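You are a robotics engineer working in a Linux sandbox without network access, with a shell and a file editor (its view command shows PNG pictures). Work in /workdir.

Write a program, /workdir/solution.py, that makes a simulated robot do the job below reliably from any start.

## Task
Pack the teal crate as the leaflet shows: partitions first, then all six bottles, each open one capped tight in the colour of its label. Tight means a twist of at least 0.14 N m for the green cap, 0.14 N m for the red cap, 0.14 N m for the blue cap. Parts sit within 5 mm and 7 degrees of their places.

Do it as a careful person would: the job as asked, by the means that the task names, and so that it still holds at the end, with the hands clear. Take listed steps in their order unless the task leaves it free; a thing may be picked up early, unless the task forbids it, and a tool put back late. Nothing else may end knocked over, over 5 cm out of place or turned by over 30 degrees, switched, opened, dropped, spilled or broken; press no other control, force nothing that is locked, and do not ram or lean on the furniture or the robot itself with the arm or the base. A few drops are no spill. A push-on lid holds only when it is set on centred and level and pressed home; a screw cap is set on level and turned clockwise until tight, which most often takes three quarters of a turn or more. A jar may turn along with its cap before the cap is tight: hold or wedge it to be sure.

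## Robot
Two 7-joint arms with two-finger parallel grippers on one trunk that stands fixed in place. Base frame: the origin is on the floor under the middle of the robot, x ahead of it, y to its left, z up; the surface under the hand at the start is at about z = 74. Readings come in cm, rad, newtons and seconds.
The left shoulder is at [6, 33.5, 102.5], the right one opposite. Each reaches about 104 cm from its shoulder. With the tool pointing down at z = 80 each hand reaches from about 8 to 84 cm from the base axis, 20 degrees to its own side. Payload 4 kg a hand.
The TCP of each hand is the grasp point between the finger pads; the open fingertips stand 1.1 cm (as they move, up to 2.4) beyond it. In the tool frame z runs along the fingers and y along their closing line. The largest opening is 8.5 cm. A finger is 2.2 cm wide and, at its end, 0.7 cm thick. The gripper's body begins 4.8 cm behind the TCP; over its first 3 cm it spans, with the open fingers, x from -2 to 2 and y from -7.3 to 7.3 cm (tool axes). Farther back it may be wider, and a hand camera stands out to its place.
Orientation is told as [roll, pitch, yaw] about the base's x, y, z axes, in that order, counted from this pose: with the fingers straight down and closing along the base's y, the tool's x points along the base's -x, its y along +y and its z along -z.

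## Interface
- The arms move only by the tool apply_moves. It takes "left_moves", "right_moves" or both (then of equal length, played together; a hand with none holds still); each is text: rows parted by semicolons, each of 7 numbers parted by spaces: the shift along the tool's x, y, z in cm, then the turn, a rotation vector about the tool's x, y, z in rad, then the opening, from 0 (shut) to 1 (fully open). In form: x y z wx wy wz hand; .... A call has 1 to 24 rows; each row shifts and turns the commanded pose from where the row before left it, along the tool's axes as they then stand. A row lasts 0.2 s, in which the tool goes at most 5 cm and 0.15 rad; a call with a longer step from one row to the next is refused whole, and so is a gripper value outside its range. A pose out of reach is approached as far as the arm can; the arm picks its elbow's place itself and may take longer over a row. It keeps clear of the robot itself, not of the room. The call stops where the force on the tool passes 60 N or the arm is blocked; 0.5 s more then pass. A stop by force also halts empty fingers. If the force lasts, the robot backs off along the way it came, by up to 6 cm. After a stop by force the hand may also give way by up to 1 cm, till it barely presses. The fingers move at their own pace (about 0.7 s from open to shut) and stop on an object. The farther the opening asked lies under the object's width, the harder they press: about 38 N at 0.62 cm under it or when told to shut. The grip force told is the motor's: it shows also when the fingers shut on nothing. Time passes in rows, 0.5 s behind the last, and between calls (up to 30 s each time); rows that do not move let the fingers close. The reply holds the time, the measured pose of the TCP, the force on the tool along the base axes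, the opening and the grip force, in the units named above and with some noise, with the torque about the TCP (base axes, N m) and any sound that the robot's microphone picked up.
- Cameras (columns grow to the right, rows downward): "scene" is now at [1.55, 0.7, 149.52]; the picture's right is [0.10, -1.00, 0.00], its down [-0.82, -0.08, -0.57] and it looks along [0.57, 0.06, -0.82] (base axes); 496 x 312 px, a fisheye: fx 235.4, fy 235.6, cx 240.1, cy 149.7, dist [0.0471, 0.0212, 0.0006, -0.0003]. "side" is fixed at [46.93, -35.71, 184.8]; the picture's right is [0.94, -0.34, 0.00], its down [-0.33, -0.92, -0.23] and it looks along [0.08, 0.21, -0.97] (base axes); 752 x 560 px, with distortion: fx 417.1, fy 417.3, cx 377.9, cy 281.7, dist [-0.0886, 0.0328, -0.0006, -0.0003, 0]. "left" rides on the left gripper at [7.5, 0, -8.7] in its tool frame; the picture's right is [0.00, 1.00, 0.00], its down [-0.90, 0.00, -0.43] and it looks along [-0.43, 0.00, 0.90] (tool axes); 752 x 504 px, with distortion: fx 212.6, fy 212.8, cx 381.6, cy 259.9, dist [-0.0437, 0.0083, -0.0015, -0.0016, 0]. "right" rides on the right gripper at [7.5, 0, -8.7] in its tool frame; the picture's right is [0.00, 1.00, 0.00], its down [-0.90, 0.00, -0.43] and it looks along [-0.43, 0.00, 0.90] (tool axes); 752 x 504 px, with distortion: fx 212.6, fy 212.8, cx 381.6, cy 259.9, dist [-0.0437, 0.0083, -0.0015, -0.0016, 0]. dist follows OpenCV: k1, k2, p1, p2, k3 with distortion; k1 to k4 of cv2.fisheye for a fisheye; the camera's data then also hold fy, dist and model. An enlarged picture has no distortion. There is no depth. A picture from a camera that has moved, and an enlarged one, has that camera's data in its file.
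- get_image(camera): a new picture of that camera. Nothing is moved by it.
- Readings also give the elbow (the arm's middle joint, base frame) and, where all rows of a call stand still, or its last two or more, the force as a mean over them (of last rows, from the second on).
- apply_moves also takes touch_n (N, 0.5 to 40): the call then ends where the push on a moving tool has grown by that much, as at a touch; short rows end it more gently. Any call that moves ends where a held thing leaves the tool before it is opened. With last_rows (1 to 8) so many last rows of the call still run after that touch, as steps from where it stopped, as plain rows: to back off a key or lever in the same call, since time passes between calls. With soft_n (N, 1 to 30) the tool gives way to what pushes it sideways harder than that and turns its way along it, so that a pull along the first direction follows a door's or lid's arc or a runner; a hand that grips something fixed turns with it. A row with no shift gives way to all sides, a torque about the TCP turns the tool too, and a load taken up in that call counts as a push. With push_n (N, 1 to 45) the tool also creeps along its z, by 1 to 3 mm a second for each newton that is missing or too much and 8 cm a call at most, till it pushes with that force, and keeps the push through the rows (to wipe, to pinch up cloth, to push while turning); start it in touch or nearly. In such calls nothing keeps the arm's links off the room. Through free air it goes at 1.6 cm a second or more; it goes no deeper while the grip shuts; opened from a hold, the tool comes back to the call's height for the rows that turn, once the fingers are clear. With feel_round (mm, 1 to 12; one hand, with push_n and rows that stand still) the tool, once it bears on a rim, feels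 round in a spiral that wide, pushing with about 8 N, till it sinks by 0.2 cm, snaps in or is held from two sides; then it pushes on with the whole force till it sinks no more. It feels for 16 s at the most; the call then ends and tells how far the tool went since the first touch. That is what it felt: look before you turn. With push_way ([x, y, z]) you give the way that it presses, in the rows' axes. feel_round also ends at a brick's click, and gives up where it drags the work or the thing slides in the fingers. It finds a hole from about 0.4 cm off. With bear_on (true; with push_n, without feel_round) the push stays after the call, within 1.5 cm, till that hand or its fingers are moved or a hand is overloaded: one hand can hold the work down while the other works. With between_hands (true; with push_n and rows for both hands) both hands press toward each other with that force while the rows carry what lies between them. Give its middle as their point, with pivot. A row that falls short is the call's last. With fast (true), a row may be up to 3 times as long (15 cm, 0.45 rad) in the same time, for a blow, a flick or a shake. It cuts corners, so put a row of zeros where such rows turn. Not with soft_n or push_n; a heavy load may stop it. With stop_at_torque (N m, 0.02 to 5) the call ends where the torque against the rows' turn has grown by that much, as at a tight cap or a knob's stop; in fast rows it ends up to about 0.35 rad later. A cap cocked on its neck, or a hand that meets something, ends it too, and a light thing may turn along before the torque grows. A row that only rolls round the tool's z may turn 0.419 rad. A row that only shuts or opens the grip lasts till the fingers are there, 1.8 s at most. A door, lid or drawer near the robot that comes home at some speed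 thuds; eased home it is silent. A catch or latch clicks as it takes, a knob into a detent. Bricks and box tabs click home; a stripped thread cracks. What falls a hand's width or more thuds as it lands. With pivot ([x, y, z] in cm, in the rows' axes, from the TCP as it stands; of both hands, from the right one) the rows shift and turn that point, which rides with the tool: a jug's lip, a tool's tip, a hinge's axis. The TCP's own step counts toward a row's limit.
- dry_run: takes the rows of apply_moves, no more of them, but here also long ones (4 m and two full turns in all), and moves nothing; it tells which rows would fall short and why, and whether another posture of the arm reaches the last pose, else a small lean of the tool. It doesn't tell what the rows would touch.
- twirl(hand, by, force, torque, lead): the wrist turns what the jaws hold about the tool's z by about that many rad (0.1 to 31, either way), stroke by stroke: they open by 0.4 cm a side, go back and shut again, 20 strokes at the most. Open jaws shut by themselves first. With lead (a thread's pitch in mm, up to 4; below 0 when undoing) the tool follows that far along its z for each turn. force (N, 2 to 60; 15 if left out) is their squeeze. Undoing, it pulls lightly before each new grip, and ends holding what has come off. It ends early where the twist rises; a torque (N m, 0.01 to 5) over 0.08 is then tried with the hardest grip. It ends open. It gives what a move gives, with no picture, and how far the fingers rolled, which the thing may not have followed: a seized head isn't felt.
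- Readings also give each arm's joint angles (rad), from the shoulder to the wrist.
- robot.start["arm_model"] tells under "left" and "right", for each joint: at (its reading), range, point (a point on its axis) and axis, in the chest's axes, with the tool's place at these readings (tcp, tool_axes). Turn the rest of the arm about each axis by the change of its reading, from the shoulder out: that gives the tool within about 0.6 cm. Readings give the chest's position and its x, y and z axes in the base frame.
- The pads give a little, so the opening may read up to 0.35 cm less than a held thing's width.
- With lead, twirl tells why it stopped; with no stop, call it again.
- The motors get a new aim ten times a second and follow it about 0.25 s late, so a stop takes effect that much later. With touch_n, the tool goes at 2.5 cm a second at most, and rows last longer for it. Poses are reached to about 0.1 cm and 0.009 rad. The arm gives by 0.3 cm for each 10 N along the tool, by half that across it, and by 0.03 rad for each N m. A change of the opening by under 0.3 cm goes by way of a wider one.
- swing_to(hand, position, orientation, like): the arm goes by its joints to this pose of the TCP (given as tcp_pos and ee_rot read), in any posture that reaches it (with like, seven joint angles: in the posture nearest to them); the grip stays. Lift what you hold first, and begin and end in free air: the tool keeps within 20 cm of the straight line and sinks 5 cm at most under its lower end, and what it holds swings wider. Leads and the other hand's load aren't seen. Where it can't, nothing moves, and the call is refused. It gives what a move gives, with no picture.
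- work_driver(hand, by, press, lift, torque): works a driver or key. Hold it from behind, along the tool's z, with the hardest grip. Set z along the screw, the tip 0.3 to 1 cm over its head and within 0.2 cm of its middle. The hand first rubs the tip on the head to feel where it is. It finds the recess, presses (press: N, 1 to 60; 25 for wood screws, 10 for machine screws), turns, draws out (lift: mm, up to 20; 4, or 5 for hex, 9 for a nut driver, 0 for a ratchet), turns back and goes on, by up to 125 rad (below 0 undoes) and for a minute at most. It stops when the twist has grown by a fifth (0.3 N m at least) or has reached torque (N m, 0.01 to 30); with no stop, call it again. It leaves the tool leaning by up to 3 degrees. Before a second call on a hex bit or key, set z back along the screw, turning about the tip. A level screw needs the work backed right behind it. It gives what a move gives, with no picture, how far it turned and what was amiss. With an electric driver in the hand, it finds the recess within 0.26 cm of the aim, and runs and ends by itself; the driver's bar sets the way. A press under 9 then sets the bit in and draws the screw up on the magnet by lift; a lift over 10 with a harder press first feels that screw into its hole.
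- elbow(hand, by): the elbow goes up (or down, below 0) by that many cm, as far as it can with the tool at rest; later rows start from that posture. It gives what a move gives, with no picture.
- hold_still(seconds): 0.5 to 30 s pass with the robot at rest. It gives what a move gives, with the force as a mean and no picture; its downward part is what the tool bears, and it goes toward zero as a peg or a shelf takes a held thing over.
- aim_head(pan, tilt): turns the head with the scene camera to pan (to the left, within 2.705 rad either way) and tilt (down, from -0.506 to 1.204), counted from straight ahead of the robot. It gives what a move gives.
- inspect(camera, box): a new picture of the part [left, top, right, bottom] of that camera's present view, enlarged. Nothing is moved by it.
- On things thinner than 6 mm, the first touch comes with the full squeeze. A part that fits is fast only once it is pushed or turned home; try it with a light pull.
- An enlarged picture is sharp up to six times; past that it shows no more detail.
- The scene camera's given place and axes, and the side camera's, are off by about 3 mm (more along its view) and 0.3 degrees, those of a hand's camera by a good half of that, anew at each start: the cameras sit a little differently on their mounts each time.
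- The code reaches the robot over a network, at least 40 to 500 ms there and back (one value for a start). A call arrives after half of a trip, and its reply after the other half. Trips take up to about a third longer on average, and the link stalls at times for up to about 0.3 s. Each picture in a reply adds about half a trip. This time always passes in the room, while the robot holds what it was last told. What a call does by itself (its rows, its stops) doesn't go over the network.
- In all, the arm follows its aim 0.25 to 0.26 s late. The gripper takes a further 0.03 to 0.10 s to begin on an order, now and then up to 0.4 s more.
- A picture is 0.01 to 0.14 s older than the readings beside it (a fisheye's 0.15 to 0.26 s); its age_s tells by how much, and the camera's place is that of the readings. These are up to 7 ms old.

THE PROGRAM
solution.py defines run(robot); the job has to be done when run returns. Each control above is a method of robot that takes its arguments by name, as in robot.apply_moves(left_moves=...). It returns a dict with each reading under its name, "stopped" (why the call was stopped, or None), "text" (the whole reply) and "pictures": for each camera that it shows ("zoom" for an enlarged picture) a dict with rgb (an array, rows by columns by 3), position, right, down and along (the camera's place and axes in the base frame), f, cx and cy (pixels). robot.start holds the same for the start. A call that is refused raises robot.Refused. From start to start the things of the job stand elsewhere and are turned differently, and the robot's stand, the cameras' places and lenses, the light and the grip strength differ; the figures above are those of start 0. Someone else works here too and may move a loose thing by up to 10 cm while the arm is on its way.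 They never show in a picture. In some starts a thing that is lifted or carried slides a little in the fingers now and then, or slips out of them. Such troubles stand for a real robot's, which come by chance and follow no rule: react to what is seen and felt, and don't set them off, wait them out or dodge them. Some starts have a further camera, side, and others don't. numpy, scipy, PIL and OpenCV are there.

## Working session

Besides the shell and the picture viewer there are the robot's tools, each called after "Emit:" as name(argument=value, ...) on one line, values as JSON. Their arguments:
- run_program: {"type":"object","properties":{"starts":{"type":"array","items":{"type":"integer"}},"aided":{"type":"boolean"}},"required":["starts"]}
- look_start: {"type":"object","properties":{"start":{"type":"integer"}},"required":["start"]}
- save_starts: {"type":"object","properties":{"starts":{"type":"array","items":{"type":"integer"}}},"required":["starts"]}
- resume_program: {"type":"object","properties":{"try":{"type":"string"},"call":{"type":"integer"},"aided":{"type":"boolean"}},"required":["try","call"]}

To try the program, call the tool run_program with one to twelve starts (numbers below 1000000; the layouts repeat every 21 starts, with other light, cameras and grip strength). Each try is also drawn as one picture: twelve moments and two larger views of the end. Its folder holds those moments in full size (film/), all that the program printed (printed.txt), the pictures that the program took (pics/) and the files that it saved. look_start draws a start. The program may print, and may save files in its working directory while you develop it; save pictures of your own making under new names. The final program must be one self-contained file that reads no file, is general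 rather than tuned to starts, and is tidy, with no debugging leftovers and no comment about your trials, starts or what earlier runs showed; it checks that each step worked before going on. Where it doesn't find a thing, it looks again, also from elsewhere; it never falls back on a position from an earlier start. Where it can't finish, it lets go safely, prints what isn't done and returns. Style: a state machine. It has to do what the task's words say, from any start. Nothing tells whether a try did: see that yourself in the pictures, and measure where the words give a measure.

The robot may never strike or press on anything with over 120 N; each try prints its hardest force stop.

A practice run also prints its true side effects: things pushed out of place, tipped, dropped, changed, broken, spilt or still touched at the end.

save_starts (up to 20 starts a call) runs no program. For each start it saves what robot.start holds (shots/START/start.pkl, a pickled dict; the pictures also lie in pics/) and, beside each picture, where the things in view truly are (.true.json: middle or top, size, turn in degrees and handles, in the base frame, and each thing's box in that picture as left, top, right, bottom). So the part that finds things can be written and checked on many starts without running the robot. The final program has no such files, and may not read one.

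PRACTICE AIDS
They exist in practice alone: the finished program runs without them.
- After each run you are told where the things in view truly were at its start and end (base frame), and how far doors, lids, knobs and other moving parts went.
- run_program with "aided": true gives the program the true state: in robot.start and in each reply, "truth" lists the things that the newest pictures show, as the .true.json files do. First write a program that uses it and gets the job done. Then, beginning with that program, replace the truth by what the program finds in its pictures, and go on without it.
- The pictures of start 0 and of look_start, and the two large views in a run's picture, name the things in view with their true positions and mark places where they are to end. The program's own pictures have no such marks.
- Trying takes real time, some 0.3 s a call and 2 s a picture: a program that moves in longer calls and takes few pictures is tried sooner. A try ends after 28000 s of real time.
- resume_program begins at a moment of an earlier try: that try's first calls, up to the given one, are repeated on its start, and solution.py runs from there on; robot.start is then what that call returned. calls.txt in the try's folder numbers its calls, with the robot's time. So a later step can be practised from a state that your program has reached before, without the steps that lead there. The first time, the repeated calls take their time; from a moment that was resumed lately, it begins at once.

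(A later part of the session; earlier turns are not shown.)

```bash
cd /workdir && cat src/3_sight.py src/3b_eyes.py
```

```text
# ------------------------------------------------------------------------------------------------- sight

# Hue and its tolerance in degrees, then the ranges of saturation and brightness, with the table as white.
COLOURS = {
    "teal": (176, 17, (0.25, 2), (0.1, 2)),
    "green": (129, 20, (0.25, 2), (0.2, 2)),
    "blue": (220, 20, (0.25, 2), (0.2, 2)),
    "red": (0, 10, (0.4, 2), (0.35, 2)),
    "yellow": (51, 12, (0.4, 2), (0.5, 2)),
    "white": (0, 180, (-1, 0.14), (0.75, 3)),
    "paper": (0, 180, (-1, 0.14), (1.15, 3)),
    "black": (0, 180, (-1, 0.14), (-1, 0.48)),
    "dark red": (2, 9, (0.27, 0.65), (0.35, 1.1)),
    "brown": (19, 10, (0.17, 0.48), (0.3, 0.8)),
    "orange": (16, 7, (0.35, 2), (0.55, 2)),
    "cream": (52, 25, (0.07, 0.22), (0.6, 1.5)),
    "gold": (44, 8, (0.3, 0.75), (0.55, 2)),
    "wood": (32, 10, (0.2, 0.55), (0.15, 1.5)),
    "tan": (34, 11, (0.12, 0.27), (0.55, 1.5)),
    "card": (38, 17, (0.1, 0.28), (0.4, 1.5)),
}


def shades(rgb):
    """Colours as two parts of chroma and a brightness."""
    red, green, blue = np.moveaxis(rgb, -1, 0)
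    return red - (green + blue) / 2, 0.866 * (green - blue), np.maximum(np.maximum(red, green), blue)


def likeness(rgb, colour):
    """From 0 to 1: how well the colours match the named one."""
    def within(value, span, soft):
        return np.clip(np.minimum(value - span[0], span[1] - value) / soft + 0.7, 0, 1)

    hue, tolerance, saturation, brightness = COLOURS[colour]
    reddish, yellowish, bright = shades(rgb)
    off_hue = abs(wrapped(np.arctan2(yellowish, reddish) - np.radians(hue)))
    return (within(np.degrees(off_hue), (-180, tolerance + 2), 8) * within(bright, brightness, 0.15)
            * within(np.hypot(reddish, yellowish) / (bright + 0.1), saturation, 0.06))


def camera_frame(data):
    result = np.eye(4)
    result[:3] = np.column_stack([data["right"], data["down"], data["along"], data["position"]])
    return result


class Picture:
    """An enlarged picture with its camera, and maps of what the robot and other things hide in it."""

    def __init__(self, data, camera, robot_solids):
        self.camera, self.focal, self.middle = camera, data["f"], np.array([data["cx"], data["cy"]])
        self.rgb = np.float32(data["rgb"])
        self.size = np.array(self.rgb.shape[1::-1])
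        self.blind = self.painted(robot_solids, lambda corners: 1.0) > 0
        self.hide_behind([])
        self.maps = {}

    def project(self, points):
        local = (points - self.camera[:3, 3]) @ self.camera[:3, :3]
        return local[..., :2] / np.maximum(local[..., 2:], 1) * self.focal + self.middle

    def nearness(self, points):
        return 1 / (1 + norm(points[..., :2] - self.camera[:2, 3]))

    def painted(self, solids, value):
        """A map of the highest value of the convex solids that cover each pixel."""
        image = np.zeros(self.rgb.shape[:2], np.float32)
        for corners in sorted(solids, key=value):
            if ((corners - self.camera[:3, 3]) @ self.camera[:3, 2]).min() > 0.3:
                hull = cv2.convexHull(np.int32(np.clip(self.project(corners), -3e4, 3e4)))
                cv2.fillConvexPoly(image, hull, value(corners))
        return cv2.dilate(image, np.ones((7, 7)))

    def hide_behind(self, solids):
        """Seen from above, a solid can only hide what lies lower than its top and beyond its near side."""
        self.tops = self.painted(solids, lambda corners: corners[:, 2].max())
        self.fronts = self.painted(solids, lambda corners: self.nearness(
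            np.clip(self.camera[:3, 3], corners.min(0), corners.max(0))))

    def read(self, image, points):
        """The image's values where the points show, and whether they do show."""
        pixels = np.rint(self.project(points)).astype(int)
        inside = np.clip(pixels, 3, self.size - 4)
        place = inside[..., 1], inside[..., 0]
        hidden = (self.tops[place] > points[..., 2] + 0.45) & (self.fronts[place] > self.nearness(points))
        return image[place], (inside == pixels).all(-1) & ~hidden & ~self.blind[place]

    def table_colour(self):
        """The colour of the bare table, or None if too little of it shows."""
        colours, shown = self.read(self.rgb, grid(np.arange(42, 86, 0.7), np.arange(-54, 48, 0.7), [TABLE]))
        bright = colours.mean(1)
        grey = shown & (np.ptp(colours, axis=1) < 0.22 * bright) & (bright > 70)
        if grey.sum() < 25:
            return None
        return np.median(colours[grey & (bright >= np.percentile(bright[grey], 40))], 0)

    def colour_map(self, colour):
        if colour not in self.maps:
            self.maps[colour] = cv2.blur(likeness(self.rgb, colour), (3, 3))
        return self.maps[colour]

    def contour(self, pieces, place):
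        """Points on the outlines that show of the pieces, the way out in the picture, and the colours either side."""
        pieces = sorted(pieces, key=lambda piece: norm(carried(place, piece.corners).mean(0) - self.camera[:3, 3]))
        polygons = []
        for piece in pieces:
            pixels = self.project(carried(place, piece.corners))
            order = cv2.convexHull(np.float32(pixels), returnPoints=False)[:, 0]
            sides = np.roll(pixels[order], -1, 0) - pixels[order]
            outwards = sides[:, ::-1] * (1, -1) / (norm(sides)[:, None] + 1e-9)
            polygons.append((piece.corners[order], norm(sides), outwards, (outwards * pixels[order]).sum(1)))
        found, names = [], np.array([piece.colour for piece in pieces])
        plain = len(set(names)) == 1
        for index, (corners, lengths, outwards, _) in enumerate(polygons):
            counts = np.clip(lengths // 4, 8 if len(lengths) == 4 else 1, 40).astype(int)
            side = np.repeat(np.arange(len(counts)), counts)
            share = np.concatenate([(np.arange(count) + 0.5) / count for count in counts])[:, None]
            points = corners[side] * (1 - share) + np.roll(corners, -1, 0)[side] * share
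            shown = self.read(self.blind, carried(place, points))[1]
            beside = self.project(carried(place, points)) + 0.5 * outwards[side]
            within = np.array([(beside @ normals.T < limits).all(1) for _, _, normals, limits in polygons])
            within[index] = False
            shown &= ~within[:None if plain else index].any(0)
            colours = np.where(within.any(0), names[within.argmax(0)], "")
            colours = np.column_stack([np.full(len(side), names[index]), colours])
            found.append((points[shown], outwards[side][shown], colours[shown]))
        return [np.concatenate(part) for part in zip(*found)]

    def edges(self, pixels, outwards, colours, reach):
        """Along a line across each outline point: how far out each step in colour lies, and how well it fits."""
        offsets = np.arange(-reach - 5.0, reach + 6)
        lines = pixels[:, None] + offsets[:, None] * outwards[:, None]
        rgb = np.mean([cv2.remap(self.rgb, np.float32(lines + shift * outwards[:, None, ::-1] * (1, -1)), None,
                                 cv2.INTER_LINEAR, borderMode=cv2.BORDER_REPLICATE) for shift in (-1.5, 0, 1.5)], 0)
        reddish, yellowish, bright = shades(rgb)
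        slopes = ndimage.gaussian_filter1d([reddish, yellowish, 0.7 * rgb.mean(2)], 1.0, axis=2, order=1)
        step = np.linalg.norm(slopes, axis=0)
        before, after = np.roll(step, 1, 1), np.roll(step, -1, 1)
        peak = (step > before) & (step >= after) & (abs(offsets) <= reach)
        like = np.zeros_like(step)
        for sign, names in zip((1, -1), colours.T):
            for colour in set(names) - {""}:
                like[names == colour] += sign * likeness(rgb[names == colour], colour)
        like = ndimage.uniform_filter1d(like, 3, axis=1)
        leaves = np.clip(np.roll(like, 3, 1) - np.roll(like, -3, 1), 0, 1)
        contrast = (step / (bright + 0.2)) ** 2
        return (offsets + peak * (after - before) / (2 * (2 * step - before - after) + 1e-9),
                peak * contrast / (contrast + 0.02 ** 2) * (0.3 + 0.7 * leaves))


def colour_scores(pieces, frames, pictures):
    """From 0 to 1 for each frame: how well the pictures show the pieces' colours there. What is hidden counts 0.25."""
    scores = []
    for piece in pieces:
        points = carried(frames, piece.spots)
        matches, count, faced = np.zeros((3,) + points.shape[:2])
        for picture in pictures:
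            like, shown = picture.read(picture.colour_map(piece.colour), points)
            facing = True
            if piece.facing is not None:
                ray = picture.camera[:3, 3] - points
                facing = (piece.facing @ np.swapaxes(frames[:, :3, :3], 1, 2) * ray).sum(2) > 0.15 * norm(ray)
            matches, count, faced = matches + like * shown * facing, count + shown * facing, np.maximum(faced, facing)
        scores.append((((matches + 0.025) / (count + 0.1) * faced).sum(1) + 0.25) / (faced.sum(1) + 1))
    return np.prod(scores, 0) ** (1 / len(scores))


@dataclass
class Fit:
    change: np.ndarray
    error: np.ndarray           # of each part of the change
    quality: float              # from 0 to 1: how much of the outline lies on fitting edges
    points: int


def align(pieces, pictures, place, spread):
    """Lays the pieces' outlines on the pictures' edges.

    place(change, picture) gives the pieces' frame after a change, whose parts may be off by the given spread.
    """
    spread = np.array(spread, float)
    free = np.diag(spread)[spread > 0]
    amounts, fit = np.zeros(len(free)), Fit(0 * spread, spread, 0.0, 0)
    for share in (1.0, 0.15):
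        lines = []
        for picture in pictures:
            now = place(amounts @ free, picture)
            points, outwards, colours = picture.contour(pieces, now)
            if len(points):
                pixels = picture.project(carried(now, points))
                moved = [picture.project(carried(place(amounts @ free + step / 100, picture), points)) for step in free]
                lines.append((picture, pixels, outwards, colours, 100 * ((moved - pixels) * outwards).sum(2).T))
        if not lines:
            break
        slopes = np.vstack([line[-1] for line in lines])
        reach = int(np.clip(2 * share * norm(slopes).max(), 4, 70))
        offsets, strength = map(np.vstack, zip(*[line[0].edges(*line[1:4], reach) for line in lines]))
        width = max(reach / 12, 1.0)
        step = best_guess(slopes, strength, width) if share == 1 else 0 * amounts
        for sigma in np.geomspace(width + 1, 1.0, 6):
            match = strength * np.exp(-0.5 * ((offsets - (slopes @ step)[:, None]) / sigma) ** 2)
            weights = match / (match.sum(1, keepdims=True) + 0.3) / 4
            certainty = (slopes.T * weights.sum(1)) @ slopes + np.eye(len(free))
            step = np.linalg.solve(certainty, slopes.T @ (weights * offsets).sum(1) - amounts)
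        amounts = amounts + step
        fit = Fit(amounts @ free, np.sqrt(np.diag(np.linalg.inv(certainty))) @ free,
                  match.max(1).sum() / (len(slopes) + 8), len(slopes))
    return fit


def best_guess(slopes, strength, width):
    """Out of many changes, the one that brings most outline points onto edges."""
    table = ndimage.gaussian_filter1d(ndimage.maximum_filter1d(strength, int(2 * width) | 1, axis=1), width, axis=1)
    guesses = np.random.default_rng(0).normal(size=(1500, slopes.shape[1])) * np.linspace(0, 1.2, 1500)[:, None] ** 0.5
    columns = np.clip(np.rint(slopes @ guesses.T).astype(int) + table.shape[1] // 2, 0, table.shape[1] - 1)
    return guesses[(np.take_along_axis(table, columns, 1).sum(0) - 0.3 * norm(guesses) ** 2).argmax()]


@dataclass
class Sighting:
    frame: np.ndarray
    colour: float               # from 0 to 1: how well the colours fit
    fit: Fit

    @property
    def score(self):
        return self.colour * self.fit.quality


def sight(pieces, pictures, start, spread, pivot=None):
    """Where the pieces fit the pictures best, within the given spread of the frame."""
    fit = align(pieces, pictures, lambda change, _: nudged(start, change, pivot), spread)
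    found = nudged(start, fit.change, pivot)
    return Sighting(found, colour_scores(pieces, found[None], pictures)[0], fit)


def seek(pieces, pictures, frames, spread):
    """Picks the most likely of many frames by colour, and the best of those by the outline."""
    noise = np.random.default_rng(0).normal(size=(80, 6)) * spread
    scores, sightings = colour_scores(pieces, frames, pictures), []
    enough = 0.7 * scores.max()
    while len(sightings) < 4 and scores.max() >= enough:
        start = frames[scores.argmax()]
        scores[distance(frames, start) < 6 * max(spread)] = -1
        for share in (1.0, 0.5):
            near = nudged(start, share * noise)
            start = near[colour_scores(pieces, near, pictures).argmax()]
        sightings.append(sight(pieces, pictures, start, spread))
    return max(sightings, key=lambda sighting: sighting.score)


def ring_middle(picture, point):
    """Where, near the point, lies the middle of the rings that a bottle's mouth shows from straight above."""
    offsets = np.arange(-0.6, 0.61, 0.03)
    middles = point + grid(offsets, offsets, [0])
    rings = np.array([ring(radius, 0, 28) for radius in np.arange(0.7, 1.7, 0.035)])
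    colours = picture.read(cv2.GaussianBlur(picture.rgb, None, 1.5), middles[:, None, None] + rings)[0]
    steps = np.tanh(15 * np.diff(colours, axis=1)).mean(2)
    return middles[(steps ** 2).sum((1, 2)).argmax()]


# The least score with which a thing counts as found, the same where it is expected and seen steeply from above,
# and how far from a frame its outline is looked for.
SURE = {"leaflet": 0.15, "crate": 0.3, "holder": 0.2, "plate": 0.3, "bottle": 0.09, "cap": 0.22}
LIKELY = {"crate": 0.2, "holder": 0.2, "plate": 0.15, "bottle": 0.03, "cap": 0.15}
SPREAD = {"leaflet": (0.6, 0.6, 0, 0, 0, 0.04), "crate": (0.6, 0.6, 0, 0, 0, 0.06), "holder": (0.6, 0.6, 0, 0, 0, 0.06),
          "plate": (0.3, 0.1, 0, 0, 0, 0.005), "bottle": (0.4, 0.4, 0, 0, 0, 0), "cap": (0.4, 0.4, 0, 0, 0, 0)}
WORKSPACE = (38, 94), (-64, 58)


def places(thing, reach=None):
    """Frames on the table, all over it or within reach of the thing, so close together that none is missed."""
    step = 1.2 if thing.round else 2.0
    if reach is None:
        xs, ys = (np.arange(*span, step) for span in WORKSPACE)
    else:
        xs, ys = thing.position[:2, None] + step * np.arange(-(reach // step), reach // step + 1)
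    yaw = -np.pi / 2 if thing.frame is None else pose_of(thing.frame)[5]
    x, y, yaw = grid(xs, ys, [0] if thing.round else yaw + np.arange(-6, 6) * np.pi / 12).T
    return at(x, y, TABLE, yaw=yaw)


class Eyes:
    """Takes the pictures and keeps the things' frames up to date."""

    def __init__(self, robot, arms, things):
        self.robot, self.arms, self.things = robot, {arm.name: arm for arm in arms}, things
        self.lenses = dict(robot.start["pictures"])
        self.mounts = {arm.name: np.linalg.inv(frame(arm.pose)) @ camera_frame(self.lenses[arm.name]) for arm in arms}
        self.corrections = {arm.name: np.eye(4) for arm in arms}
        self.head_shift = np.zeros(3)
        self.table_colours = {}
        robot.aim_head(pan=0.0, tilt=0.9)
        self.lenses["scene"] = robot.get_image(camera="scene")["pictures"]["scene"]

    # Pictures

    def box(self, camera, points):
        """The part of a camera's view in which the points lie."""
        lens, arm = self.lenses[camera], self.arms.get(camera)
        local = carried(np.linalg.inv(frame(arm.pose) @ self.mounts[camera] if arm else camera_frame(lens)), points)
        radius = np.minimum(np.arctan2(norm(local[:, :2]), local[:, 2]), 1.2)
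        if lens.get("model") != "fisheye":
            radius = np.tan(radius)
        radius *= 1 + lens["dist"][0] * radius ** 2 + lens["dist"][1] * radius ** 4
        pixels = local[:, :2] * (lens["f"] * radius / norm(local[:, :2]))[:, None] + (lens["cx"], lens["cy"])
        size = np.array(lens["rgb"].shape[1::-1]) - 1
        low = np.clip(pixels.min(0), 0, size - 40)
        return [int(value) for value in (*low, *np.clip(pixels.max(0), low + 40, size))]

    def robot_solids(self, camera):
        """The parts of the robot that may be in a camera's way."""
        solids, cube = [], grid(*[(-6, 6)] * 3)
        for name, arm in self.arms.items():
            solids += [carried(frame(arm.pose), grid(*box) * (1, side, 1))
                       for box in hand_boxes(arm.width)[:4 if name == camera else None] for side in (1, -1)]
            if name != camera:
                solids += [point + cube for point in arm.links(arm.joints)]
        return solids

    def picture(self, camera, points):
        """An enlarged picture of the points, with its colours relative to the table's."""
        arm = self.arms.get(camera)
        data = (arm or self.arms["left"]).call("inspect", camera=camera, box=self.box(camera, points))["pictures"]["zoom"]
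        place = camera_frame(data)
        if arm:
            mount = self.mounts[camera]
            place[:3, 3] = arm.pose[:3] + place[:3, :3] @ mount[:3, :3].T @ mount[:3, 3]
            place = place @ self.corrections[camera]
        else:
            place[:3, 3] += self.head_shift
        picture = Picture(data, place, self.robot_solids(camera))
        colour = picture.table_colour()
        if colour is not None:
            self.table_colours[camera] = colour
        picture.rgb /= self.table_colours.get(camera, 170.0)
        return picture

    def overview(self, camera, ys=WORKSPACE[1]):
        return self.picture(camera, grid(np.linspace(*WORKSPACE[0], 5), np.linspace(*ys, 7), (TABLE, CLEAR)))

    def head_views(self):
        return [self.overview("scene", ys) for ys in ((WORKSPACE[1][0], 6), (-10, WORKSPACE[1][1]))]

    def mask(self, pictures, thing):
        """Marks what the other things hide of the given one."""
        solids = [solid for other in self.things for solid in (
            [] if other.frame is None or other in (thing, thing.bottle) or other.bottle and other.packed
            else other.solids())]
        for picture in pictures:
            picture.hide_behind(solids)

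    # Calibration

    def calibrate_hand(self, arm, pictures, crate):
        """Finds how the hand's camera sits on its mount, from pictures of the crate from several sides."""
        def place(change, picture):
            return picture.camera @ np.linalg.inv(picture.camera @ frame(change[6:])) @ crate.frame @ frame(change[:6])

        self.mask(pictures, crate)
        fit = align(crate.pieces(), pictures, place, [0.3, 0.3, 0, 0, 0, 0.015] + [0.17] * 3 + [0.003] * 3)
        if fit.quality < 0.6:
            raise Trouble(f"its pictures from the {arm.name} hand do not agree")
        self.corrections[arm.name] = self.corrections[arm.name] @ frame(fit.change[6:])
        self.put(crate, crate.frame @ frame(fit.change[:6]))

    def calibrate_head(self, crate):
        pictures = [self.picture("scene", crate.surroundings(8))]
        self.mask(pictures, crate)
        seen = seek(crate.pieces(), pictures, places(crate, 2), SPREAD["crate"])
        if seen.score > SURE["crate"]:
            self.head_shift += crate.position - seen.frame[:3, 3]

    # Finding things

    def put(self, thing, place):
        """Notes a thing's new frame; what stands in it has moved along."""
        for part in self.things:
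            if part.base is thing and part.frame is not None:
                part.frame = place @ np.linalg.inv(thing.frame) @ part.frame
        thing.frame = place

    def find(self, thing, pictures, frames, least=SURE):
        """Looks for the thing near the given frames. Tells whether it is there."""
        self.mask(pictures, thing)
        return self.accept(thing, seek(thing.pieces(), pictures, frames, SPREAD[thing.kind]), least[thing.kind])

    def accept(self, thing, seen, least):
        if seen.score > least:
            self.put(thing, seen.frame)
        return seen.score > least

    def find_plates(self, pictures, holder):
        """Finds the partitions that are not yet packed in the holder's grooves, the long one first."""
        grooves, plates = list(GROOVES), [thing for thing in self.things if thing.kind == "plate" and not thing.packed]
        for plate in plates:
            plate.frame, plate.base = None, holder
        for plate in plates:
            self.mask(pictures, plate)
            room = 8.6 - plate.length / 2
            seen = {y: seek(plate.pieces(), pictures, holder.frame @ at(np.arange(-room, room, 0.2), y, GROOVE_FLOOR),
                            SPREAD["plate"]) for y in grooves}
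            groove = max(seen, key=lambda y: seen[y].score)
            if self.accept(plate, seen[groove], SURE["plate"]):
                grooves.remove(groove)
            else:
                plate.base = None

    def locate(self, arm, thing):
        """Looks closely at a thing where it is thought to be. Tells whether it is there."""
        if thing.base is None:
            return self.find(thing, [self.picture(arm.name, thing.surroundings(3))], places(thing, 2.5), LIKELY)
        pictures = [self.picture(arm.name, (thing if thing.packed else thing.base).surroundings(2))]
        if not thing.packed and not self.find(thing.base, pictures, places(thing.base, 2), LIKELY):
            return False
        self.mask(pictures, thing)
        seen = sight(thing.pieces(), pictures, thing.frame, np.divide(SPREAD[thing.kind], 2))
        return self.accept(thing, seen, LIKELY[thing.kind])

    def locate_mouth(self, arm, bottle):
        """Finds the mouth of an open bottle that stands right under the hand's camera."""
        mouth = bottle.position + (0, 0, 13.0)
        bottle.frame = at(*ring_middle(self.picture(arm.name, mouth + ring(3, 0)), mouth) - (0, 0, 13.0))

    def refresh(self, arm):
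        """Looks over the table and follows the loose things that have been moved. Tells whether there were any."""
        pictures, moved = [self.overview("scene"), self.overview(arm.name)], False
        for thing in self.things:
            if thing.frame is not None and thing.base is None and thing is not arm.load:
                self.mask(pictures, thing)
                before, frames = thing.frame, places(thing, 12)
                here, *around = colour_scores(thing.pieces(), np.vstack([before[None], frames]), pictures)
                if here < 0.8 * max(around) and self.find(thing, pictures, frames):
                    moved |= distance(before, thing.frame) > 1
        return moved

    def in_hand(self, arm, hold):
        """The hand's frame in that of its load, as seen. A partition shows only its edge to the hand that holds it."""
        load, hand = arm.load, frame(arm.pose)
        cameras, swing = (self.lenses.keys() - {"side"}, 0.08) if load.kind == "plate" else ([arm.name], 0.02)
        pictures = [self.picture(camera, load.surroundings(2)) for camera in sorted(cameras)]
        self.mask(pictures, load)
        seen = sight(load.pieces(), pictures, hand @ np.linalg.inv(hold), (0.15, 0.03, 0.5, 0, swing, 0),
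                     hand @ at(z=-1.4))
        return np.linalg.inv(seen.frame) @ hand
```

```bash
cd /workdir && cat src/4_plan.py dev/watch.py dev/w.py dev/logs.py
```

```text
# ---------------------------------------------------------------------------------------------- planning

YAWS = np.arange(24) * TURN / 24
WIDE = {"plate": 2.6, "bottle": 6.0, "cap": 5.4}        # opening with which a thing is approached
SKIM = {"plate": 9.0, "bottle": 3.0, "cap": 2.5}      # how high over the bare table a thing is carried
STRIDE = 2.0                                            # from one pose to the next on its way
SLACK = 0.75                                            # how much wider than a thing the fingers let go of it
SHOULDER_WIDTH, SHOULDER_HEIGHT = 3.45, 11.14           # where a bottle is held against the twist of its cap


def holds_of(thing):
    """Ways to hold a thing, as frames of the hand in the thing's frame, and what speaks against each."""
    tips = fingertips(thing.width)
    if thing.kind == "plate":
        offsets = (0.0,) if thing.length > 3 * PITCH - 1 else (-PITCH / 2, PITCH / 2)
        offset, lean = grid(offsets, np.radians((0, -15, 15, -28, 28, -40, 40))).T
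        pinch = at(x=offset, z=PLATE_HEIGHT - 1.9 + 1.6 * abs(lean), pitch=-lean)
    elif thing.kind == "bottle":
        lean = np.radians((0, 10, 18, 26, 34, 42, 50))
        pinch = at(z=12.9 + 0.9 * lean, pitch=-lean)
    else:
        lean = np.radians((0, -8, 8, -16, 16, -24, 24, -32))
        pinch = at(z=0.3 + 1.1 * np.sin(abs(lean)) + 0.8 * np.cos(lean), pitch=-lean)
    return pinch @ at(z=tips - 0.8), 4 * lean ** 2 + 0.5 * abs(lean)


def stands_of(thing, base, may_tip):
    """The frames that are as good as the given one for the thing, and what speaks against each."""
    if thing.kind != "plate":
        return at(*base[:3, 3], yaw=YAWS), np.zeros(len(YAWS))
    yaw, tip = grid((0, np.pi), (0, -0.05, 0.05, -0.1, 0.1, -0.15, 0.15, -0.2, 0.2) if may_tip else [0]).T
    return base @ at(z=0.7, roll=tip, yaw=yaw) @ at(z=-0.7), 60 * tip ** 2 + 80 * np.maximum(abs(tip) - 0.1, 0)


def crowding(poses, opening, obstacles):
    gaps = clearance(poses, opening, obstacles)
    return np.where(gaps > 0, 4 * np.maximum(1 - gaps, 0) ** 2, np.inf)


def descents(arm, stands, holds, rise):
    """For each stand and hold: the hand's pose aloft over the stand, a given rise above it, and at it."""
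    low = arm.unwound(pose_of(stands @ holds).reshape(-1, 6))
    near = low.copy()
    near[:, :3] += rise * np.broadcast_to(stands, (stands @ holds).shape)[..., :3, 2].reshape(-1, 3)
    return np.stack([arm.aloft(low, 10), near, low], 1)


def rate_descents(arm, routes, opening, obstacles, joints=None):
    postures, cost = arm.rehearse(routes, joints)
    possible = np.isfinite(cost)
    if possible.any():
        low, above = routes[possible, -1], routes[possible, -2]
        cost[possible] += np.max([crowding(poses, opening, obstacles) for poses in (low, (low + above) / 2, above)], 0)
    return postures, cost


def pick_routes(arm, thing, stands, holds):
    routes = descents(arm, stands, holds, rise=4.2)
    if thing.kind == "plate":
        routes[:, 1] = arm.eased(routes[:, 1], reach=72.0)
    return routes


def place_routes(arm, thing, seats, holds):
    return descents(arm, seats, holds, rise=entry_height(thing) + 0.6)


def entry_height(thing):
    """How far above its seat a thing comes into the crate or onto its bottle."""
    return 14.0 - CAP_HOME if thing.kind == "cap" else CRATE_RIM - CRATE_FLOOR


def strokes(yaws, cost, limit=3.0):
    """For poses round a cap: how many steps a hand can turn clockwise from each, and their mean cost."""
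    order = np.argsort(yaws)
    counts, total = np.zeros(len(yaws), int), np.array(cost)
    for before, index in zip(order, order[1:]):
        if max(cost[before], cost[index]) < cost.min() + limit:
            counts[index], total[index] = counts[before] + 1, total[before] + cost[index]
    return counts, total / (counts + 1)


def rate_places(arm, thing, routes, obstacles, joints=None):
    """The cost of each route to a seat, for one hold; a cap also needs room to be turned."""
    cost = rate_descents(arm, routes, thing.width + SLACK, obstacles, joints)[1]
    if thing.kind == "cap":
        for part in np.split(np.arange(len(routes)), len(routes) // len(YAWS)):
            counts, mean = strokes(routes[part, -1, 5], cost[part])
            cost[part] = np.where(counts >= 3, mean + 8 / np.maximum(counts, 1), np.inf)
    return cost


@dataclass
class Transfer:
    cost: float
    arm: Arm
    hold: np.ndarray            # the hand in the frame of the thing
    route: np.ndarray           # poses high above the thing, just above it, and round it
    joints: np.ndarray          # the posture at the first of them


def plan_transfer(arms, thing, seat, things):
    """The best hand and grasp to bring a thing from where it is to the seat, or None."""
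    holds, hold_cost = holds_of(thing)
    stands, stand_cost = stands_of(thing, thing.frame, may_tip=True)
    seats = stands_of(thing, seat, may_tip=False)[0]
    plans = []
    for arm in arms:
        picks = pick_routes(arm, thing, stands[None], holds[:, None])
        pick_cost = rate_descents(arm, picks, WIDE[thing.kind], skins(things, thing))[1].reshape(len(holds), -1)
        pick_cost += stand_cost
        if np.isinf(pick_cost).all():
            continue
        places = place_routes(arm, thing, seats[None], holds[:, None])
        place_cost = rate_places(arm, thing, places, skins(things, thing, thing.bottle)).reshape(len(holds), -1)
        picks, places = picks.reshape(len(holds), -1, 3, 6), places.reshape(len(holds), -1, 3, 6)
        total = (hold_cost[:, None, None] + pick_cost[:, :, None] + place_cost[:, None]
                 + 0.08 * abs(picks[:, :, None, 2, 5] - places[:, None, :, 2, 5]))
        hold, stand, place = np.unravel_index(np.argsort(total, axis=None)[:60], total.shape)
        postures, strain = arm.rehearse(np.hstack([picks[hold, stand][:, (0, 1, 2, 1, 0)], places[hold, place]]))
        cost = total[hold, stand, place] + strain
        best = cost.argmin()
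        plans.append(Transfer(cost[best], arm, holds[hold[best]], picks[hold[best], stand[best]], postures[best, 0]))
    return min((plan for plan in plans if np.isfinite(plan.cost)), key=lambda plan: plan.cost, default=None)


def way_round(arm, goal, things):
    """The corners of a short way for the arm's load to the goal that leads over as few things as it can."""
    start, hazard = arm.load.position[:2], np.zeros((400, 400), np.float32)
    for thing in sorted(things, key=lambda thing: thing.skin()[:, 2].max()):
        points = thing.skin()
        cv2.fillConvexPoly(hazard, cv2.convexHull(np.int32(2 * points[:, :2] + (0, 200))), points[:, 2].max() - TABLE)
    size = 17 + 2 * int(0.6 * arm.load.length)
    hazard = cv2.dilate(hazard, cv2.getStructuringElement(cv2.MORPH_ELLIPSE, (size, size)))
    nodes = grid(np.arange(44, 82, 3), np.arange(-54, 50, 3))
    reach = max(norm([start, goal] - arm.shoulder[:2]).max(), 66)
    nodes = nodes[(norm(nodes - start) + norm(nodes - goal) < norm(goal - start) + 22)
                  & (norm(nodes - arm.shoulder[:2]) < reach + 1)]
    nodes = np.vstack([start, goal, nodes])
    legs = nodes - nodes[:, None]
    cells = np.int32(2 * (nodes[:, None, None] + np.linspace(0, 1, 40)[:, None] * legs[:, :, None]) + (0, 200))
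    cost = norm(legs) * (1 + hazard[cells[..., 1], cells[..., 0]].mean(2)) + 2
    onward, corners = dijkstra(cost, indices=1, return_predecessors=True)[1], [0]
    while corners[-1] != 1:
        corners.append(onward[corners[-1]])
    return nodes[corners]


def way_over(arm, corners, yaw, obstacles):
    """Poses that carry the arm's load along the corners and to the yaw, and its height over the table in each.

    The load stays low wherever it can, so that it comes to no harm if it slips.
    """
    load = arm.load
    x, y = np.vstack([corners[:1]] + [np.linspace(start, end, int(norm(end - start) / STRIDE) + 2)[1:]
                                      for start, end in zip(corners, corners[1:])]).T
    yaws = np.linspace(arm.aim[5], yaw, len(x))

    def poses():
        result = pose_of(at(x, y, TABLE + heights, yaw=yaws) @ arm.hold)
        result[:, 5] = yaws + wrapped(result[:, 5] - yaws)
        return arm.eased(result, reach=72.7)

    around = carried(np.linalg.inv(at(x, y, TABLE, yaw=yaws)), obstacles)
    near = np.hypot(np.maximum(abs(around[..., 0]) - load.length / 2, 0), around[..., 1]) < (1.6 if load.length else 3.3)
    heights = np.maximum((near * (around[..., 2] + (2.2 if load.length else 1.5))).max(1), SKIM[load.kind])
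    cramped = heights < CLEAR - TABLE
    while cramped.any():
        cramped[cramped] = clearance(poses()[cramped], load.width, obstacles) < 1.0
        heights += 2 * cramped
        cramped &= heights < CLEAR - TABLE
    heights = ndimage.grey_closing(ndimage.maximum_filter1d(heights, 3), 5)
    return poses(), heights


def plan_carry(arm, route, things):
    """Poses that bring the arm's load over the end of the route, with its heights, or None if the arm cannot."""
    others = [thing for thing in things if thing.frame is not None and thing is not arm.load]
    corners = way_round(arm, (frame(route[-1]) @ np.linalg.inv(arm.hold))[:2, 3], others)
    for corners in (corners, corners[[0, -1]]):
        poses, heights = way_over(arm, corners, route[-1, 5], skins(others))
        if np.isfinite(arm.rehearse(np.vstack([poses[::2], poses[-1:], route[1:]])[None], arm.joints)[1][0]):
            return poses, heights
    return None


def plan_delivery(arm, seat, things):
    """The best route that sets the arm's load on the seat, and the poses and heights on the way there."""
    load = arm.load
    routes = place_routes(arm, load, stands_of(load, seat, may_tip=False)[0], arm.hold)
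    cost = rate_places(arm, load, routes, skins(things, load, load.bottle), arm.joints)
    cost += 0.08 * abs(routes[:, 2, 5] - arm.aim[5])
    for best in np.argsort(cost)[:min(4, np.isfinite(cost).sum())]:
        way = plan_carry(arm, routes[best], things)
        if way:
            return routes[best], *way
    raise Trouble("the hand cannot bring it to its place")


def lookout(arm, point, turn, height):
    """A pose over the point; with a turn of 0 the camera is on the side of the shoulder, with pi beyond the point."""
    out = point[:2] - arm.shoulder[:2]
    return arm.eased(np.array([*point[:2] - 2 * out / norm(out), TABLE + height, 0, 0, np.arctan2(out[1], out[0]) + turn]))


def over_mouth(arm, bottle, camera):
    """A pose, at the arm's present yaw, that puts the camera (a point in the hand's frame) over the bottle."""
    pose = np.array([*bottle.position + (0, 0, 19.5), 0, 0, arm.aim[5]])
    for _ in range(3):
        pose[:2] += bottle.position[:2] - carried(frame(arm.eased(pose)), camera[None])[0, :2]
    return arm.eased(pose)


def about_axis(pose, point, angles):
    """The pose turned by each of the angles about the upright axis through the point."""
    angles = np.asarray(angles, float)
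    result = pose_of(at(*point, yaw=angles) @ at(*-np.asarray(point)) @ frame(pose))
    result[..., 5] = pose[5] + angles
    return result


def steps(first, last):
    """Angles from one to the other, a row apart."""
    return np.linspace(first, last, int(abs(last - first) / 0.13) + 2)[1:]


def free_turn(arm, point, way, obstacles):
    """How far the hand can turn from where it is, the given way round the upright axis through the point."""
    arc = about_axis(arm.aim, point, way * YAWS[1:])
    routes = arc[np.minimum.outer(*[np.arange(len(arc))] * 2)]
    cost = rate_descents(arm, routes, 2 * CAP_RADIUS + SLACK, obstacles, arm.joints)[1]
    return way * YAWS[1] * np.cumprod(cost < 5).sum()


def closeness(candidates, other):
    """What speaks against each set of link points for being near those of the other arm."""
    apart = norm(candidates[:, :, None] - other).min((1, 2))
    return np.where(apart > 12, 0.1 * np.maximum(17 - apart, 0) ** 2, np.inf)


@dataclass
class Tightening:
    cost: float
    holder: Arm
    holder_route: np.ndarray    # poses high beside the bottle, beside it, and round its shoulder
    holder_joints: np.ndarray
    turner: Arm
    turner_route: np.ndarray    # poses high above the cap, just above it, and round it where a stroke begins
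    turner_joints: np.ndarray
    stroke: float


def side_routes(arm, foot, outwards):
    """Routes that take a bottle in the crate by its shoulder from outside, and what speaks against each."""
    skew, lean, upturned = grid((0, -0.2, 0.2, -0.5, 0.5, -0.85, 0.85, -1.2, 1.2), np.radians((82, 75)), (0, 1)).T
    heading = np.arctan2(-outwards[1], -outwards[0]) + skew
    back = -4.5 * np.column_stack([np.cos(heading), np.sin(heading), np.zeros((len(heading), 4))])
    low = arm.unwound(pose_of(at(*foot[:2], foot[2] + SHOULDER_HEIGHT, pitch=lean * (2 * upturned - 1),
                                 yaw=heading + np.pi * upturned) @ at(z=1.8)))
    high = lifted(low + back, 12.5)
    high[:, 4] *= 0.6
    from_behind = 20 * np.maximum(-np.cos(heading) - 0.2, 0)
    return np.stack([high, low + back, low], 1), abs(skew) + upturned + from_behind


def plan_tightening(arms, cap, foot, outwards, obstacles):
    """The best way for one hand to hold the bottle at the foot from the side while the other turns its cap."""
    holds, hold_cost = holds_of(cap)
    plans = []
    for holder, turner in itertools.permutations(arms):
        sides, side_cost = side_routes(holder, foot, outwards)
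        side_postures, strain = rate_descents(holder, sides, SHOULDER_WIDTH + 1.0, obstacles)
        side_links = holder.links(side_postures)
        side_cost += strain + closeness(side_links.reshape(len(sides), -1, 3), turner.links(turner.rest_joints))
        tops = pick_routes(turner, cap, at(*foot[:2], foot[2] + CAP_HOME + 0.2, yaw=YAWS)[None], holds[:, None])
        top_postures, top_cost = rate_descents(turner, tops, cap.width + SLACK, obstacles)
        top_cost += np.repeat(hold_cost, len(YAWS))
        possible = np.isfinite(top_cost)
        for side in np.argsort(side_cost)[:4]:
            if np.isinf(side_cost[side]) or not possible.any():
                break
            hand = carried(frame(sides[side, 2]), hand_skin(SHOULDER_WIDTH))
            cost = top_cost + closeness(turner.links(top_postures[:, 2]), side_links[side, 2])
            cost[possible] += crowding(tops[possible, 2], cap.width + SLACK, hand)
            for part, count in itertools.product(np.split(np.arange(len(tops)), len(holds)), (2, 3, 4)):
                order = part[np.argsort(tops[part, 2, 5])]
                worst = np.lib.stride_tricks.sliding_window_view(cost[order], count + 1).max(1)
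                top = order[worst.argmin() + count]
                plans.append(Tightening(side_cost[side] + worst.min() + 3 / count,
                                        holder, sides[side], side_postures[side, 0],
                                        turner, tops[top], top_postures[top, 0], count * YAWS[1]))
    return min((plan for plan in plans if np.isfinite(plan.cost)), key=lambda plan: plan.cost, default=None)



# ---- dev only: logging
import pickle, time, traceback
np.set_printoptions(precision=2, suppress=True, linewidth=200)
TRUE_NAME = {"crate": "refill crate", "first short partition": "short partition", "second short partition": "short partition"}
DEV = dict(state="", seen=[], n=0, packer=None, calls=0, T0=time.time(), truth=[])
def say(*a):
    with open("log.txt", "a") as f: print(*a, file=f)
def note(truth):
    if not truth: return
    DEV["truth"] = truth
    names = {t["name"] for t in truth}
    keep = [t for t in DEV["seen"] if t["name"] not in names or (t["name"] == "short partition" and sum(u["name"] == "short partition" for u in truth) < 2 and all(norm(np.subtract(t["centre"], u["centre"])) > 3 for u in truth if u["name"] == t["name"]))]
    for t in truth:
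        old = [u for u in DEV["seen"] if u["name"] == t["name"]]
        pk = DEV["packer"]
        if old and pk and TRUE_NAME.get(pk.thing.name, pk.thing.name) != t["name"] and min(norm(np.subtract(u["centre"], t["centre"])) for u in old) > 0.7:
            say("   TRUE MOVE", t["name"], [u["centre"] for u in old], "->", t["centre"], "tilt", t["tilt"], "yaw", t["yaw"])
    DEV["seen"] = keep + list(truth)
def versus(thing, F):
    c = [t for t in DEV["seen"] if t["name"] == TRUE_NAME.get(thing.name, thing.name)]
    if not c or thing.kind == "leaflet": return ""
    mid = lambda t: carried(F, np.array([[0, 0, t["size"][2] / 2]]))[0]
    t = min(c, key=lambda t: norm(np.subtract(t["centre"], mid(t))))
    s = f"err {mid(t) - t['centre']}"
    if not thing.round: s += f" yaw {(np.degrees(pose_of(F)[5]) - t['yaw'] + 90) % 180 - 90:.1f}"
    return s + (f" TILT {t['tilt']}" if t["tilt"] else "") + ("" if any(t is u for u in DEV["truth"]) else " (old)")
class Spy:
    def __init__(self, robot): self._r = robot; self.start = robot.start; self.Refused = robot.Refused; note(robot.start.get("truth"))
    def __getattr__(self, k):
        f = getattr(self._r, k)
        def g(**a):
            r = f(**a); DEV["calls"] += 1
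            if k in ("inspect", "get_image"): note(r.get("truth"))
            if r.get("stopped"): say("   stop:", DEV["calls"], str(r["stopped"])[:150])
            snd = [l for l in r.get("text", "").splitlines() if "sound" in l.lower() or "thud" in l.lower() or "crack" in l.lower()]
            if snd: say("   sound:", snd)
            if k == "inspect": DEV["zoom"] = r["pictures"]["zoom"]
            return r
        return g
def patch(cls, name):
    def deco(g):
        f = getattr(cls, name); setattr(cls, name, lambda self, *a, **k: g(f, self, *a, **k))
    return deco
@patch(Eyes, "picture")
def _(f, self, camera, points):
    p = f(self, camera, points); d = dict(DEV["zoom"]); d["rgb"] = cv2.imencode(".png", d["rgb"])[1]; pk = DEV["packer"]
    pickle.dump(dict(pic=d, n=DEV["n"], arm=camera, cam=p.camera, table=self.table_colours.get(camera, 170.0), tag=DEV["state"], name=pk.thing.name, solids=self.robot_solids(camera),
                     hands={a.name: (a.pose, a.width, a.load and a.load.name, a.hold) for a in pk.arms}, seen=list(DEV["seen"]), truth=DEV["truth"], time=pk.arm.readings["time_s"],
                     belief={t.name: (t.frame, t.base and t.base.name, t.capped) for t in self.things}), open("log.pkl", "ab"))
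    DEV["n"] += 1
    return p
@patch(Eyes, "accept")
def _(f, self, thing, seen, least):
    r = f(self, thing, seen, least)
    say(f"   see#{DEV['n'] - 1} {thing.name}: {'ok' if r else 'NO'} {seen.score:.2f}={seen.colour:.2f}*{seen.fit.quality:.2f} n{seen.fit.points}", pose_of(seen.frame)[[0, 1, 5]], versus(thing, seen.frame))
    return r
@patch(Eyes, "calibrate_hand")
def _(f, self, arm, pictures, crate):
    f(self, arm, pictures, crate); c = pose_of(self.corrections[arm.name]); say("   cal", arm.name, c[:3], np.degrees(c[3:]), versus(crate, crate.frame))
@patch(Eyes, "calibrate_head")
def _(f, self, crate):
    f(self, crate); say("   cal head", self.head_shift)
@patch(Eyes, "locate_mouth")
def _(f, self, arm, bottle):
    b = bottle.frame; r = f(self, arm, bottle); say(f"   mouth#{DEV['n'] - 1} moved", bottle.position - b[:3, 3], versus(bottle, bottle.frame)); return r
@patch(Eyes, "in_hand")
def _(f, self, arm, *a):
    h = f(self, arm, *a); hand = frame(arm.pose); pk = DEV["packer"]
    d = pose_of(h @ np.linalg.inv(pk.plan.hold))
    say(f"   inhand#{DEV['n'] - 1} vs plan {d[:3]} {np.degrees(d[4]):.1f} w {arm.width} plan:", versus(arm.load, hand @ np.linalg.inv(pk.plan.hold)), "seen:", versus(arm.load, hand @ np.linalg.inv(h)))
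    return h
@patch(Arm, "move")
def _(f, self, *poses, **k):
    r = f(self, *poses, **k)
    if r or "push_n" in k or "touch_n" in k: say(f"   move {'stopped' if r else 'done'} off {(self.pose - poses[-1])}", "F", self.reading("ft_force"), "T", self.reading("torque"), "w", self.width)
    return r
@patch(Arm, "wait")
def _(f, self, *a):
    f(self, *a)
    if DEV["state"] == "tighten": say("   twist", self.reading("torque"), self.reading("ft_force"), self.width, self.reading("gripper_force"), round(self.pose[5], 2))
def watch(name):
    @patch(Packer, name)
    def _(f, self):
        DEV["state"], DEV["packer"] = name, self; t0 = time.process_time()
        say(f"{self.arm.readings['time_s']:7.1f} c{DEV['calls']} {name} [{self.thing.name}] real {time.time() - DEV['T0']:.0f}")
        try: return f(self)
        except Trouble as e:
            say("   TROUBLE", e)
            if DEV.get("quit"): self.thing.failures = 99
            raise
        except Exception: say(traceback.format_exc()); print(traceback.format_exc()); self.thing.failures = 99; raise
        finally: say(f"     .. {self.arm.name} {self.arm.aim} cpu {time.process_time() - t0:.1f}")
for _n in "survey calibrate choose_side choose_part find_partitions approach grasp lift carry line_up insert screw release hold_bottle take_cap tighten let_go inspect_work recover look_in_crate finish regrasp set_down turn_over stand_up".split():
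    if hasattr(Packer, _n): watch(_n)
def run(robot):
    pickle.dump(dict(robot.start), open("start.pkl", "wb"))
    Packer(Spy(robot)).run()
"""Offline access to the pictures logged by watch.py."""
import sys;sys.path.insert(0,'/workdir/dev');sys.path.insert(0,'/workdir')
import logs,time,copy,pickle,collections,glob,os
exec(''.join(open(f'/workdir/src/{f}.py').read() for f in('1_model','2_arm','3_sight','3b_eyes','4_plan')))
np.set_printoptions(precision=2,suppress=True,linewidth=170)
TRUE_NAME={"crate":"refill crate","first short partition":"short partition","second short partition":"short partition"}
def things_of(e):
    T=[Thing('leaflet','leaflet','paper'),Thing('crate','crate','teal')]+parts_list()+[Thing('partition holder','holder','wood')]
    D={t.name:t for t in T}
    for t in T: t.frame,b,t.capped=e['belief'][t.name][:3];t.base=b and D[b]
    return D
def true_item(e,thing,near=None):
    c=[t for t in e['seen'] if t['name']==TRUE_NAME.get(thing.name,thing.name)]
    near=thing.position if near is None else near
    return min(c,key=lambda t:norm(np.subtract(t['centre'],near)))
def true_of(e,thing,near=None):
    t=true_item(e,thing,near)
    F=at(*t['centre'][:2],t['centre'][2]-t['size'][2]/2,yaw=np.radians(t['yaw']))
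    if thing.kind in('bottle','cap'): F=at(*F[:3,3])
    elif thing.frame is not None and F[:3,0]@thing.frame[:3,0]<0: F=F@at(yaw=np.pi)
    if abs(F[2,3]-74)<0.08: F[2,3]=74
    return F
def picture(e):
    d=dict(e['pic']);d['rgb']=logs.rgb(e)
    p=Picture(d,e['cam'],e['solids']);p.raw=d['rgb'];p.rgb/=e['table'];return p
def mask(pics,T,thing):
    o=Eyes.__new__(Eyes);o.things=list(T.values());o.mask(pics,thing)
def draw(p,pieces,F,col=(255,0,255),im=None,r=10):
    im=p.raw.copy() if im is None else im
    P,o,c=p.contour(pieces,F)
    for u in p.project(carried(F,P)): cv2.circle(im,(int(u[0]*16),int(u[1]*16)),r,col,-1,cv2.LINE_AA,4)
    return im
import pickle,cv2,numpy as np
def load(run):
    L=[];f=open(f'/workdir/runs/{run}/log.pkl','rb')
    while True:
        try: L.append(pickle.load(f))
        except EOFError: return L
def rgb(e): return cv2.imdecode(e['pic']['rgb'],cv2.IMREAD_COLOR)
def sheet(ims,out,cols=3,scale=0.6,labels=None):
    ims=[cv2.resize(i,None,fx=scale,fy=scale,interpolation=cv2.INTER_AREA) for i in ims]
    h=max(i.shape[0] for i in ims);w=max(i.shape[1] for i in ims)
    o=np.zeros((h*((len(ims)+cols-1)//cols),w*cols,3),np.uint8)
    for k,i in enumerate(ims):
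        y,x=h*(k//cols),w*(k%cols);o[y:y+i.shape[0],x:x+i.shape[1]]=i
        if labels: cv2.putText(o,labels[k],(x+3,y+14),0,0.45,(255,0,255),1)
    cv2.imwrite(out,o[...,::-1])
```

```bash
cd /workdir && grep -n "tighten \[" runs/019_start63/log.txt | head -3; awk '/ tighten \[/{n++} n==1' runs/019_start63/log.txt | head -70 | cut -c1-160
```

```text
530: 1280.1 c648 tighten [green cap] real 2116
636: 1583.9 c884 tighten [green cap] real 2702
772: 1952.2 c1180 tighten [green cap] real 3375
 1280.1 c648 tighten [green cap] real 2116
   twist [-0.02  0.01 -0.02] [-1.5  0.   0.3] 4.14 [0.] 6.54
   twist [0.   0.02 0.  ] [ 0.1  0.3 -0.5] 4.14 [0.1] 6.54
   twist [-0.02 -0.01  0.07] [ 0.  -0.2 -0.2] 3.16 [13.5] 6.45
   twist [-0.03  0.    0.15] [ 0.5 -2.9 -0.3] 3.16 [13.6] 6.35
   twist [-0.01 -0.04  0.15] [ 2.  -1.2  0.1] 3.12 [13.5] 6.25
   twist [-0.03 -0.03  0.16] [ 1.5 -2.1 -0.8] 3.12 [13.2] 6.15
   twist [-0.03 -0.05  0.2 ] [ 0.8 -2.2 -0.8] 3.12 [12.4] 6.05
   twist [-0.01  0.    0.04] [-0.5  0.  -1.1] 3.95 [0.] 6.55
   twist [-0.04 -0.01 -0.01] [ 0.1 -0.3 -0.1] 3.95 [0.1] 6.55
   twist [ 0.02 -0.02  0.29] [ 0.7 -0.3 -0.1] 3.11 [11.8] 6.45
   twist [-0.01 -0.02  0.24] [2.4 0.  0.7] 3.11 [13.] 6.35
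   twist [-0.03  0.02  0.21] [-1.9  0.2 -0.5] 3.17 [13.4] 6.26
   twist [ 0.   -0.02  0.13] [1.7 0.7 0.2] 3.17 [13.4] 6.15
   twist [-0.01  0.03  0.15] [-0.8  1.  -0.2] 3.11 [13.4] 6.05
   twist [ 0.02 -0.01 -0.02] [-0.3 -0.2 -1.2] 3.86 [0.1] 6.54
   twist [-0.01  0.    0.03] [ 0.3 -1.1 -0.7] 3.86 [0.] 6.54
   twist [0.02 0.05 0.15] [0.  0.7 0.9] 3.13 [14.9] 6.45
   twist [-0.02 -0.01  0.33] [0.3 0.5 0.5] 3.13 [14.8] 6.36
   twist [-0.04  0.02  0.3 ] [0.8 0.4 0.5] 3.18 [15.7] 6.25
   twist [ 0.01 -0.04  0.17] [ 0.8 -0.6 -0.2] 3.18 [15.2] 6.15
   twist [-0.03  0.01  0.18] [-0.8  1.5  0.3] 3.11 [15.3] 6.05
   twist [-0.01  0.01  0.02] [-0.6 -0.3 -0.4] 3.88 [0.] 6.55
   twist [0.01 0.01 0.  ] [-0.4  0.2  0.2] 3.88 [0.] 6.55
   twist [0.07 0.02 0.16] [-0.2  0.3  0.5] 3.14 [14.7] 6.45
   twist [-0.03  0.03  0.34] [0.2 0.3 0.4] 3.14 [14.5] 6.36
   twist [ 0.01 -0.01  0.22] [ 0.2 -0.5  0.1] 3.15 [16.] 6.25
   twist [0.   0.07 0.16] [-2.   0.5 -0.6] 3.15 [16.] 6.15
   twist [ 0.04 -0.02  0.16] [-0.1 -0.4 -0.5] 3.13 [15.5] 6.05
   twist [ 0.02 -0.03 -0.01] [ 0.1 -0.1 -0.9] 3.89 [0.] 6.55
   twist [ 0.03 -0.01  0.01] [-0.4 -1.4  0.4] 3.89 [0.1] 6.55
   twist [-0.04 -0.01  0.15] [ 0.3 -0.6 -0.5] 3.09 [14.7] 6.45
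   twist [-0.03  0.01  0.34] [ 0.  -0.8  0.1] 3.09 [14.9] 6.36
   twist [-0.03  0.02  0.24] [-1.9 -0.9  0.4] 3.16 [15.4] 6.26
   twist [-0.03 -0.05  0.16] [0.8 0.2 1. ] 3.16 [15.6] 6.15
   twist [0.02 0.03 0.18] [-0.1  0.9 -0.2] 3.11 [15.2] 6.05
   twist [-0.04  0.03  0.02] [-0.7  0.1  0.1] 3.85 [0.1] 6.54
   twist [-0.01  0.02 -0.02] [-0.4 -0.3 -0.2] 3.85 [0.1] 6.54
   twist [-0.03  0.02  0.17] [-0.4 -0.9  0.3] 3.1 [14.5] 6.45
   twist [-0.01 -0.02  0.32] [ 0.  -0.9  0.8] 3.1 [15.2] 6.36
   twist [0.   0.01 0.27] [-0.6 -0.4 -0.4] 3.16 [15.5] 6.25
   twist [-0.02 -0.01  0.16] [ 1.5 -0.4  0.7] 3.16 [15.] 6.15
   twist [0.   0.   0.15] [0.3 0.2 0.2] 3.13 [15.7] 6.05
   twist [0.02 0.   0.03] [-1.8  0.2  0.8] 3.87 [0.1] 6.55
   twist [-0.03 -0.02  0.01] [0.2 0.2 0.1] 3.87 [0.] 6.55
   twist [-0.01  0.02  0.17] [-0.1  0.   0.2] 3.13 [14.7] 6.45
   twist [-0.04 -0.02  0.33] [-0.5 -0.8  0.9] 3.13 [15.] 6.36
   twist [ 0.   -0.01  0.24] [ 0.1 -0.3  0. ] 3.18 [15.9] 6.26
   twist [ 0.01 -0.06  0.16] [1.6 0.3 0.6] 3.18 [15.7] 6.15
   twist [0.03 0.01 0.19] [ 0.3 -0.4  0.4] 3.12 [14.9] 6.05
   twist [-0.01 -0.01  0.01] [ 0.2 -0.4 -0.1] 3.88 [0.] 6.54
   twist [-0.01 -0.04 -0.01] [2.  0.  0.2] 3.88 [0.1] 6.54
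   twist [0.   0.01 0.14] [ 1.1 -0.2 -0.3] 3.11 [15.1] 6.45
   twist [-0.05 -0.01  0.33] [-0.2 -1.3 -0.1] 3.11 [14.8] 6.36
   twist [-0.01 -0.02  0.23] [-0.3 -0.2 -0.2] 3.16 [16.1] 6.26
   twist [0.01 0.04 0.14] [-1.8  0.6  1.1] 3.16 [16.2] 6.15
   twist [ 0.02 -0.04  0.19] [ 0.7 -0.8  0.2] 3.14 [15.3] 6.05
   twist [ 0.01 -0.01  0.  ] [-0.9 -0.4  1. ] 3.89 [0.1] 6.54
   twist [0.01 0.   0.01] [ 0.2  0.6 -0.3] 3.89 [0.1] 6.54
   twist [0.04 0.04 0.1 ] [ 0.  -1.1 -0.5] 3.11 [15.3] 6.45
   twist [-0.08  0.    0.34] [ 0.6 -0.4  0.5] 3.11 [15.] 6.35
   twist [0.   0.   0.26] [-1.  -0.1  0.7] 3.17 [15.9] 6.25
   twist [ 0.   -0.04  0.16] [2.6 0.  0.1] 3.17 [15.9] 6.15
   twist [0.01 0.01 0.17] [-0.2  1.6 -0.4] 3.12 [15.1] 6.05
   twist [0.01 0.02 0.  ] [-0.1 -0.4 -0.5] 3.87 [0.1] 6.54
   twist [-0.01  0.04  0.04] [-1.7  0.3 -0.4] 3.87 [0.] 6.54
   twist [-0.04  0.01  0.12] [-0.7  0.  -0.9] 3.14 [14.5] 6.45
   twist [-0.03  0.01  0.31] [-0.2 -0.5 -0.4] 3.14 [15.] 6.36
   twist [-0.03  0.02  0.26] [-0.5 -0.8 -0.4] 3.16 [15.9] 6.26
   twist [0.01 0.   0.13] [ 0.2 -0.2 -0.5] 3.16 [15.5] 6.15
```

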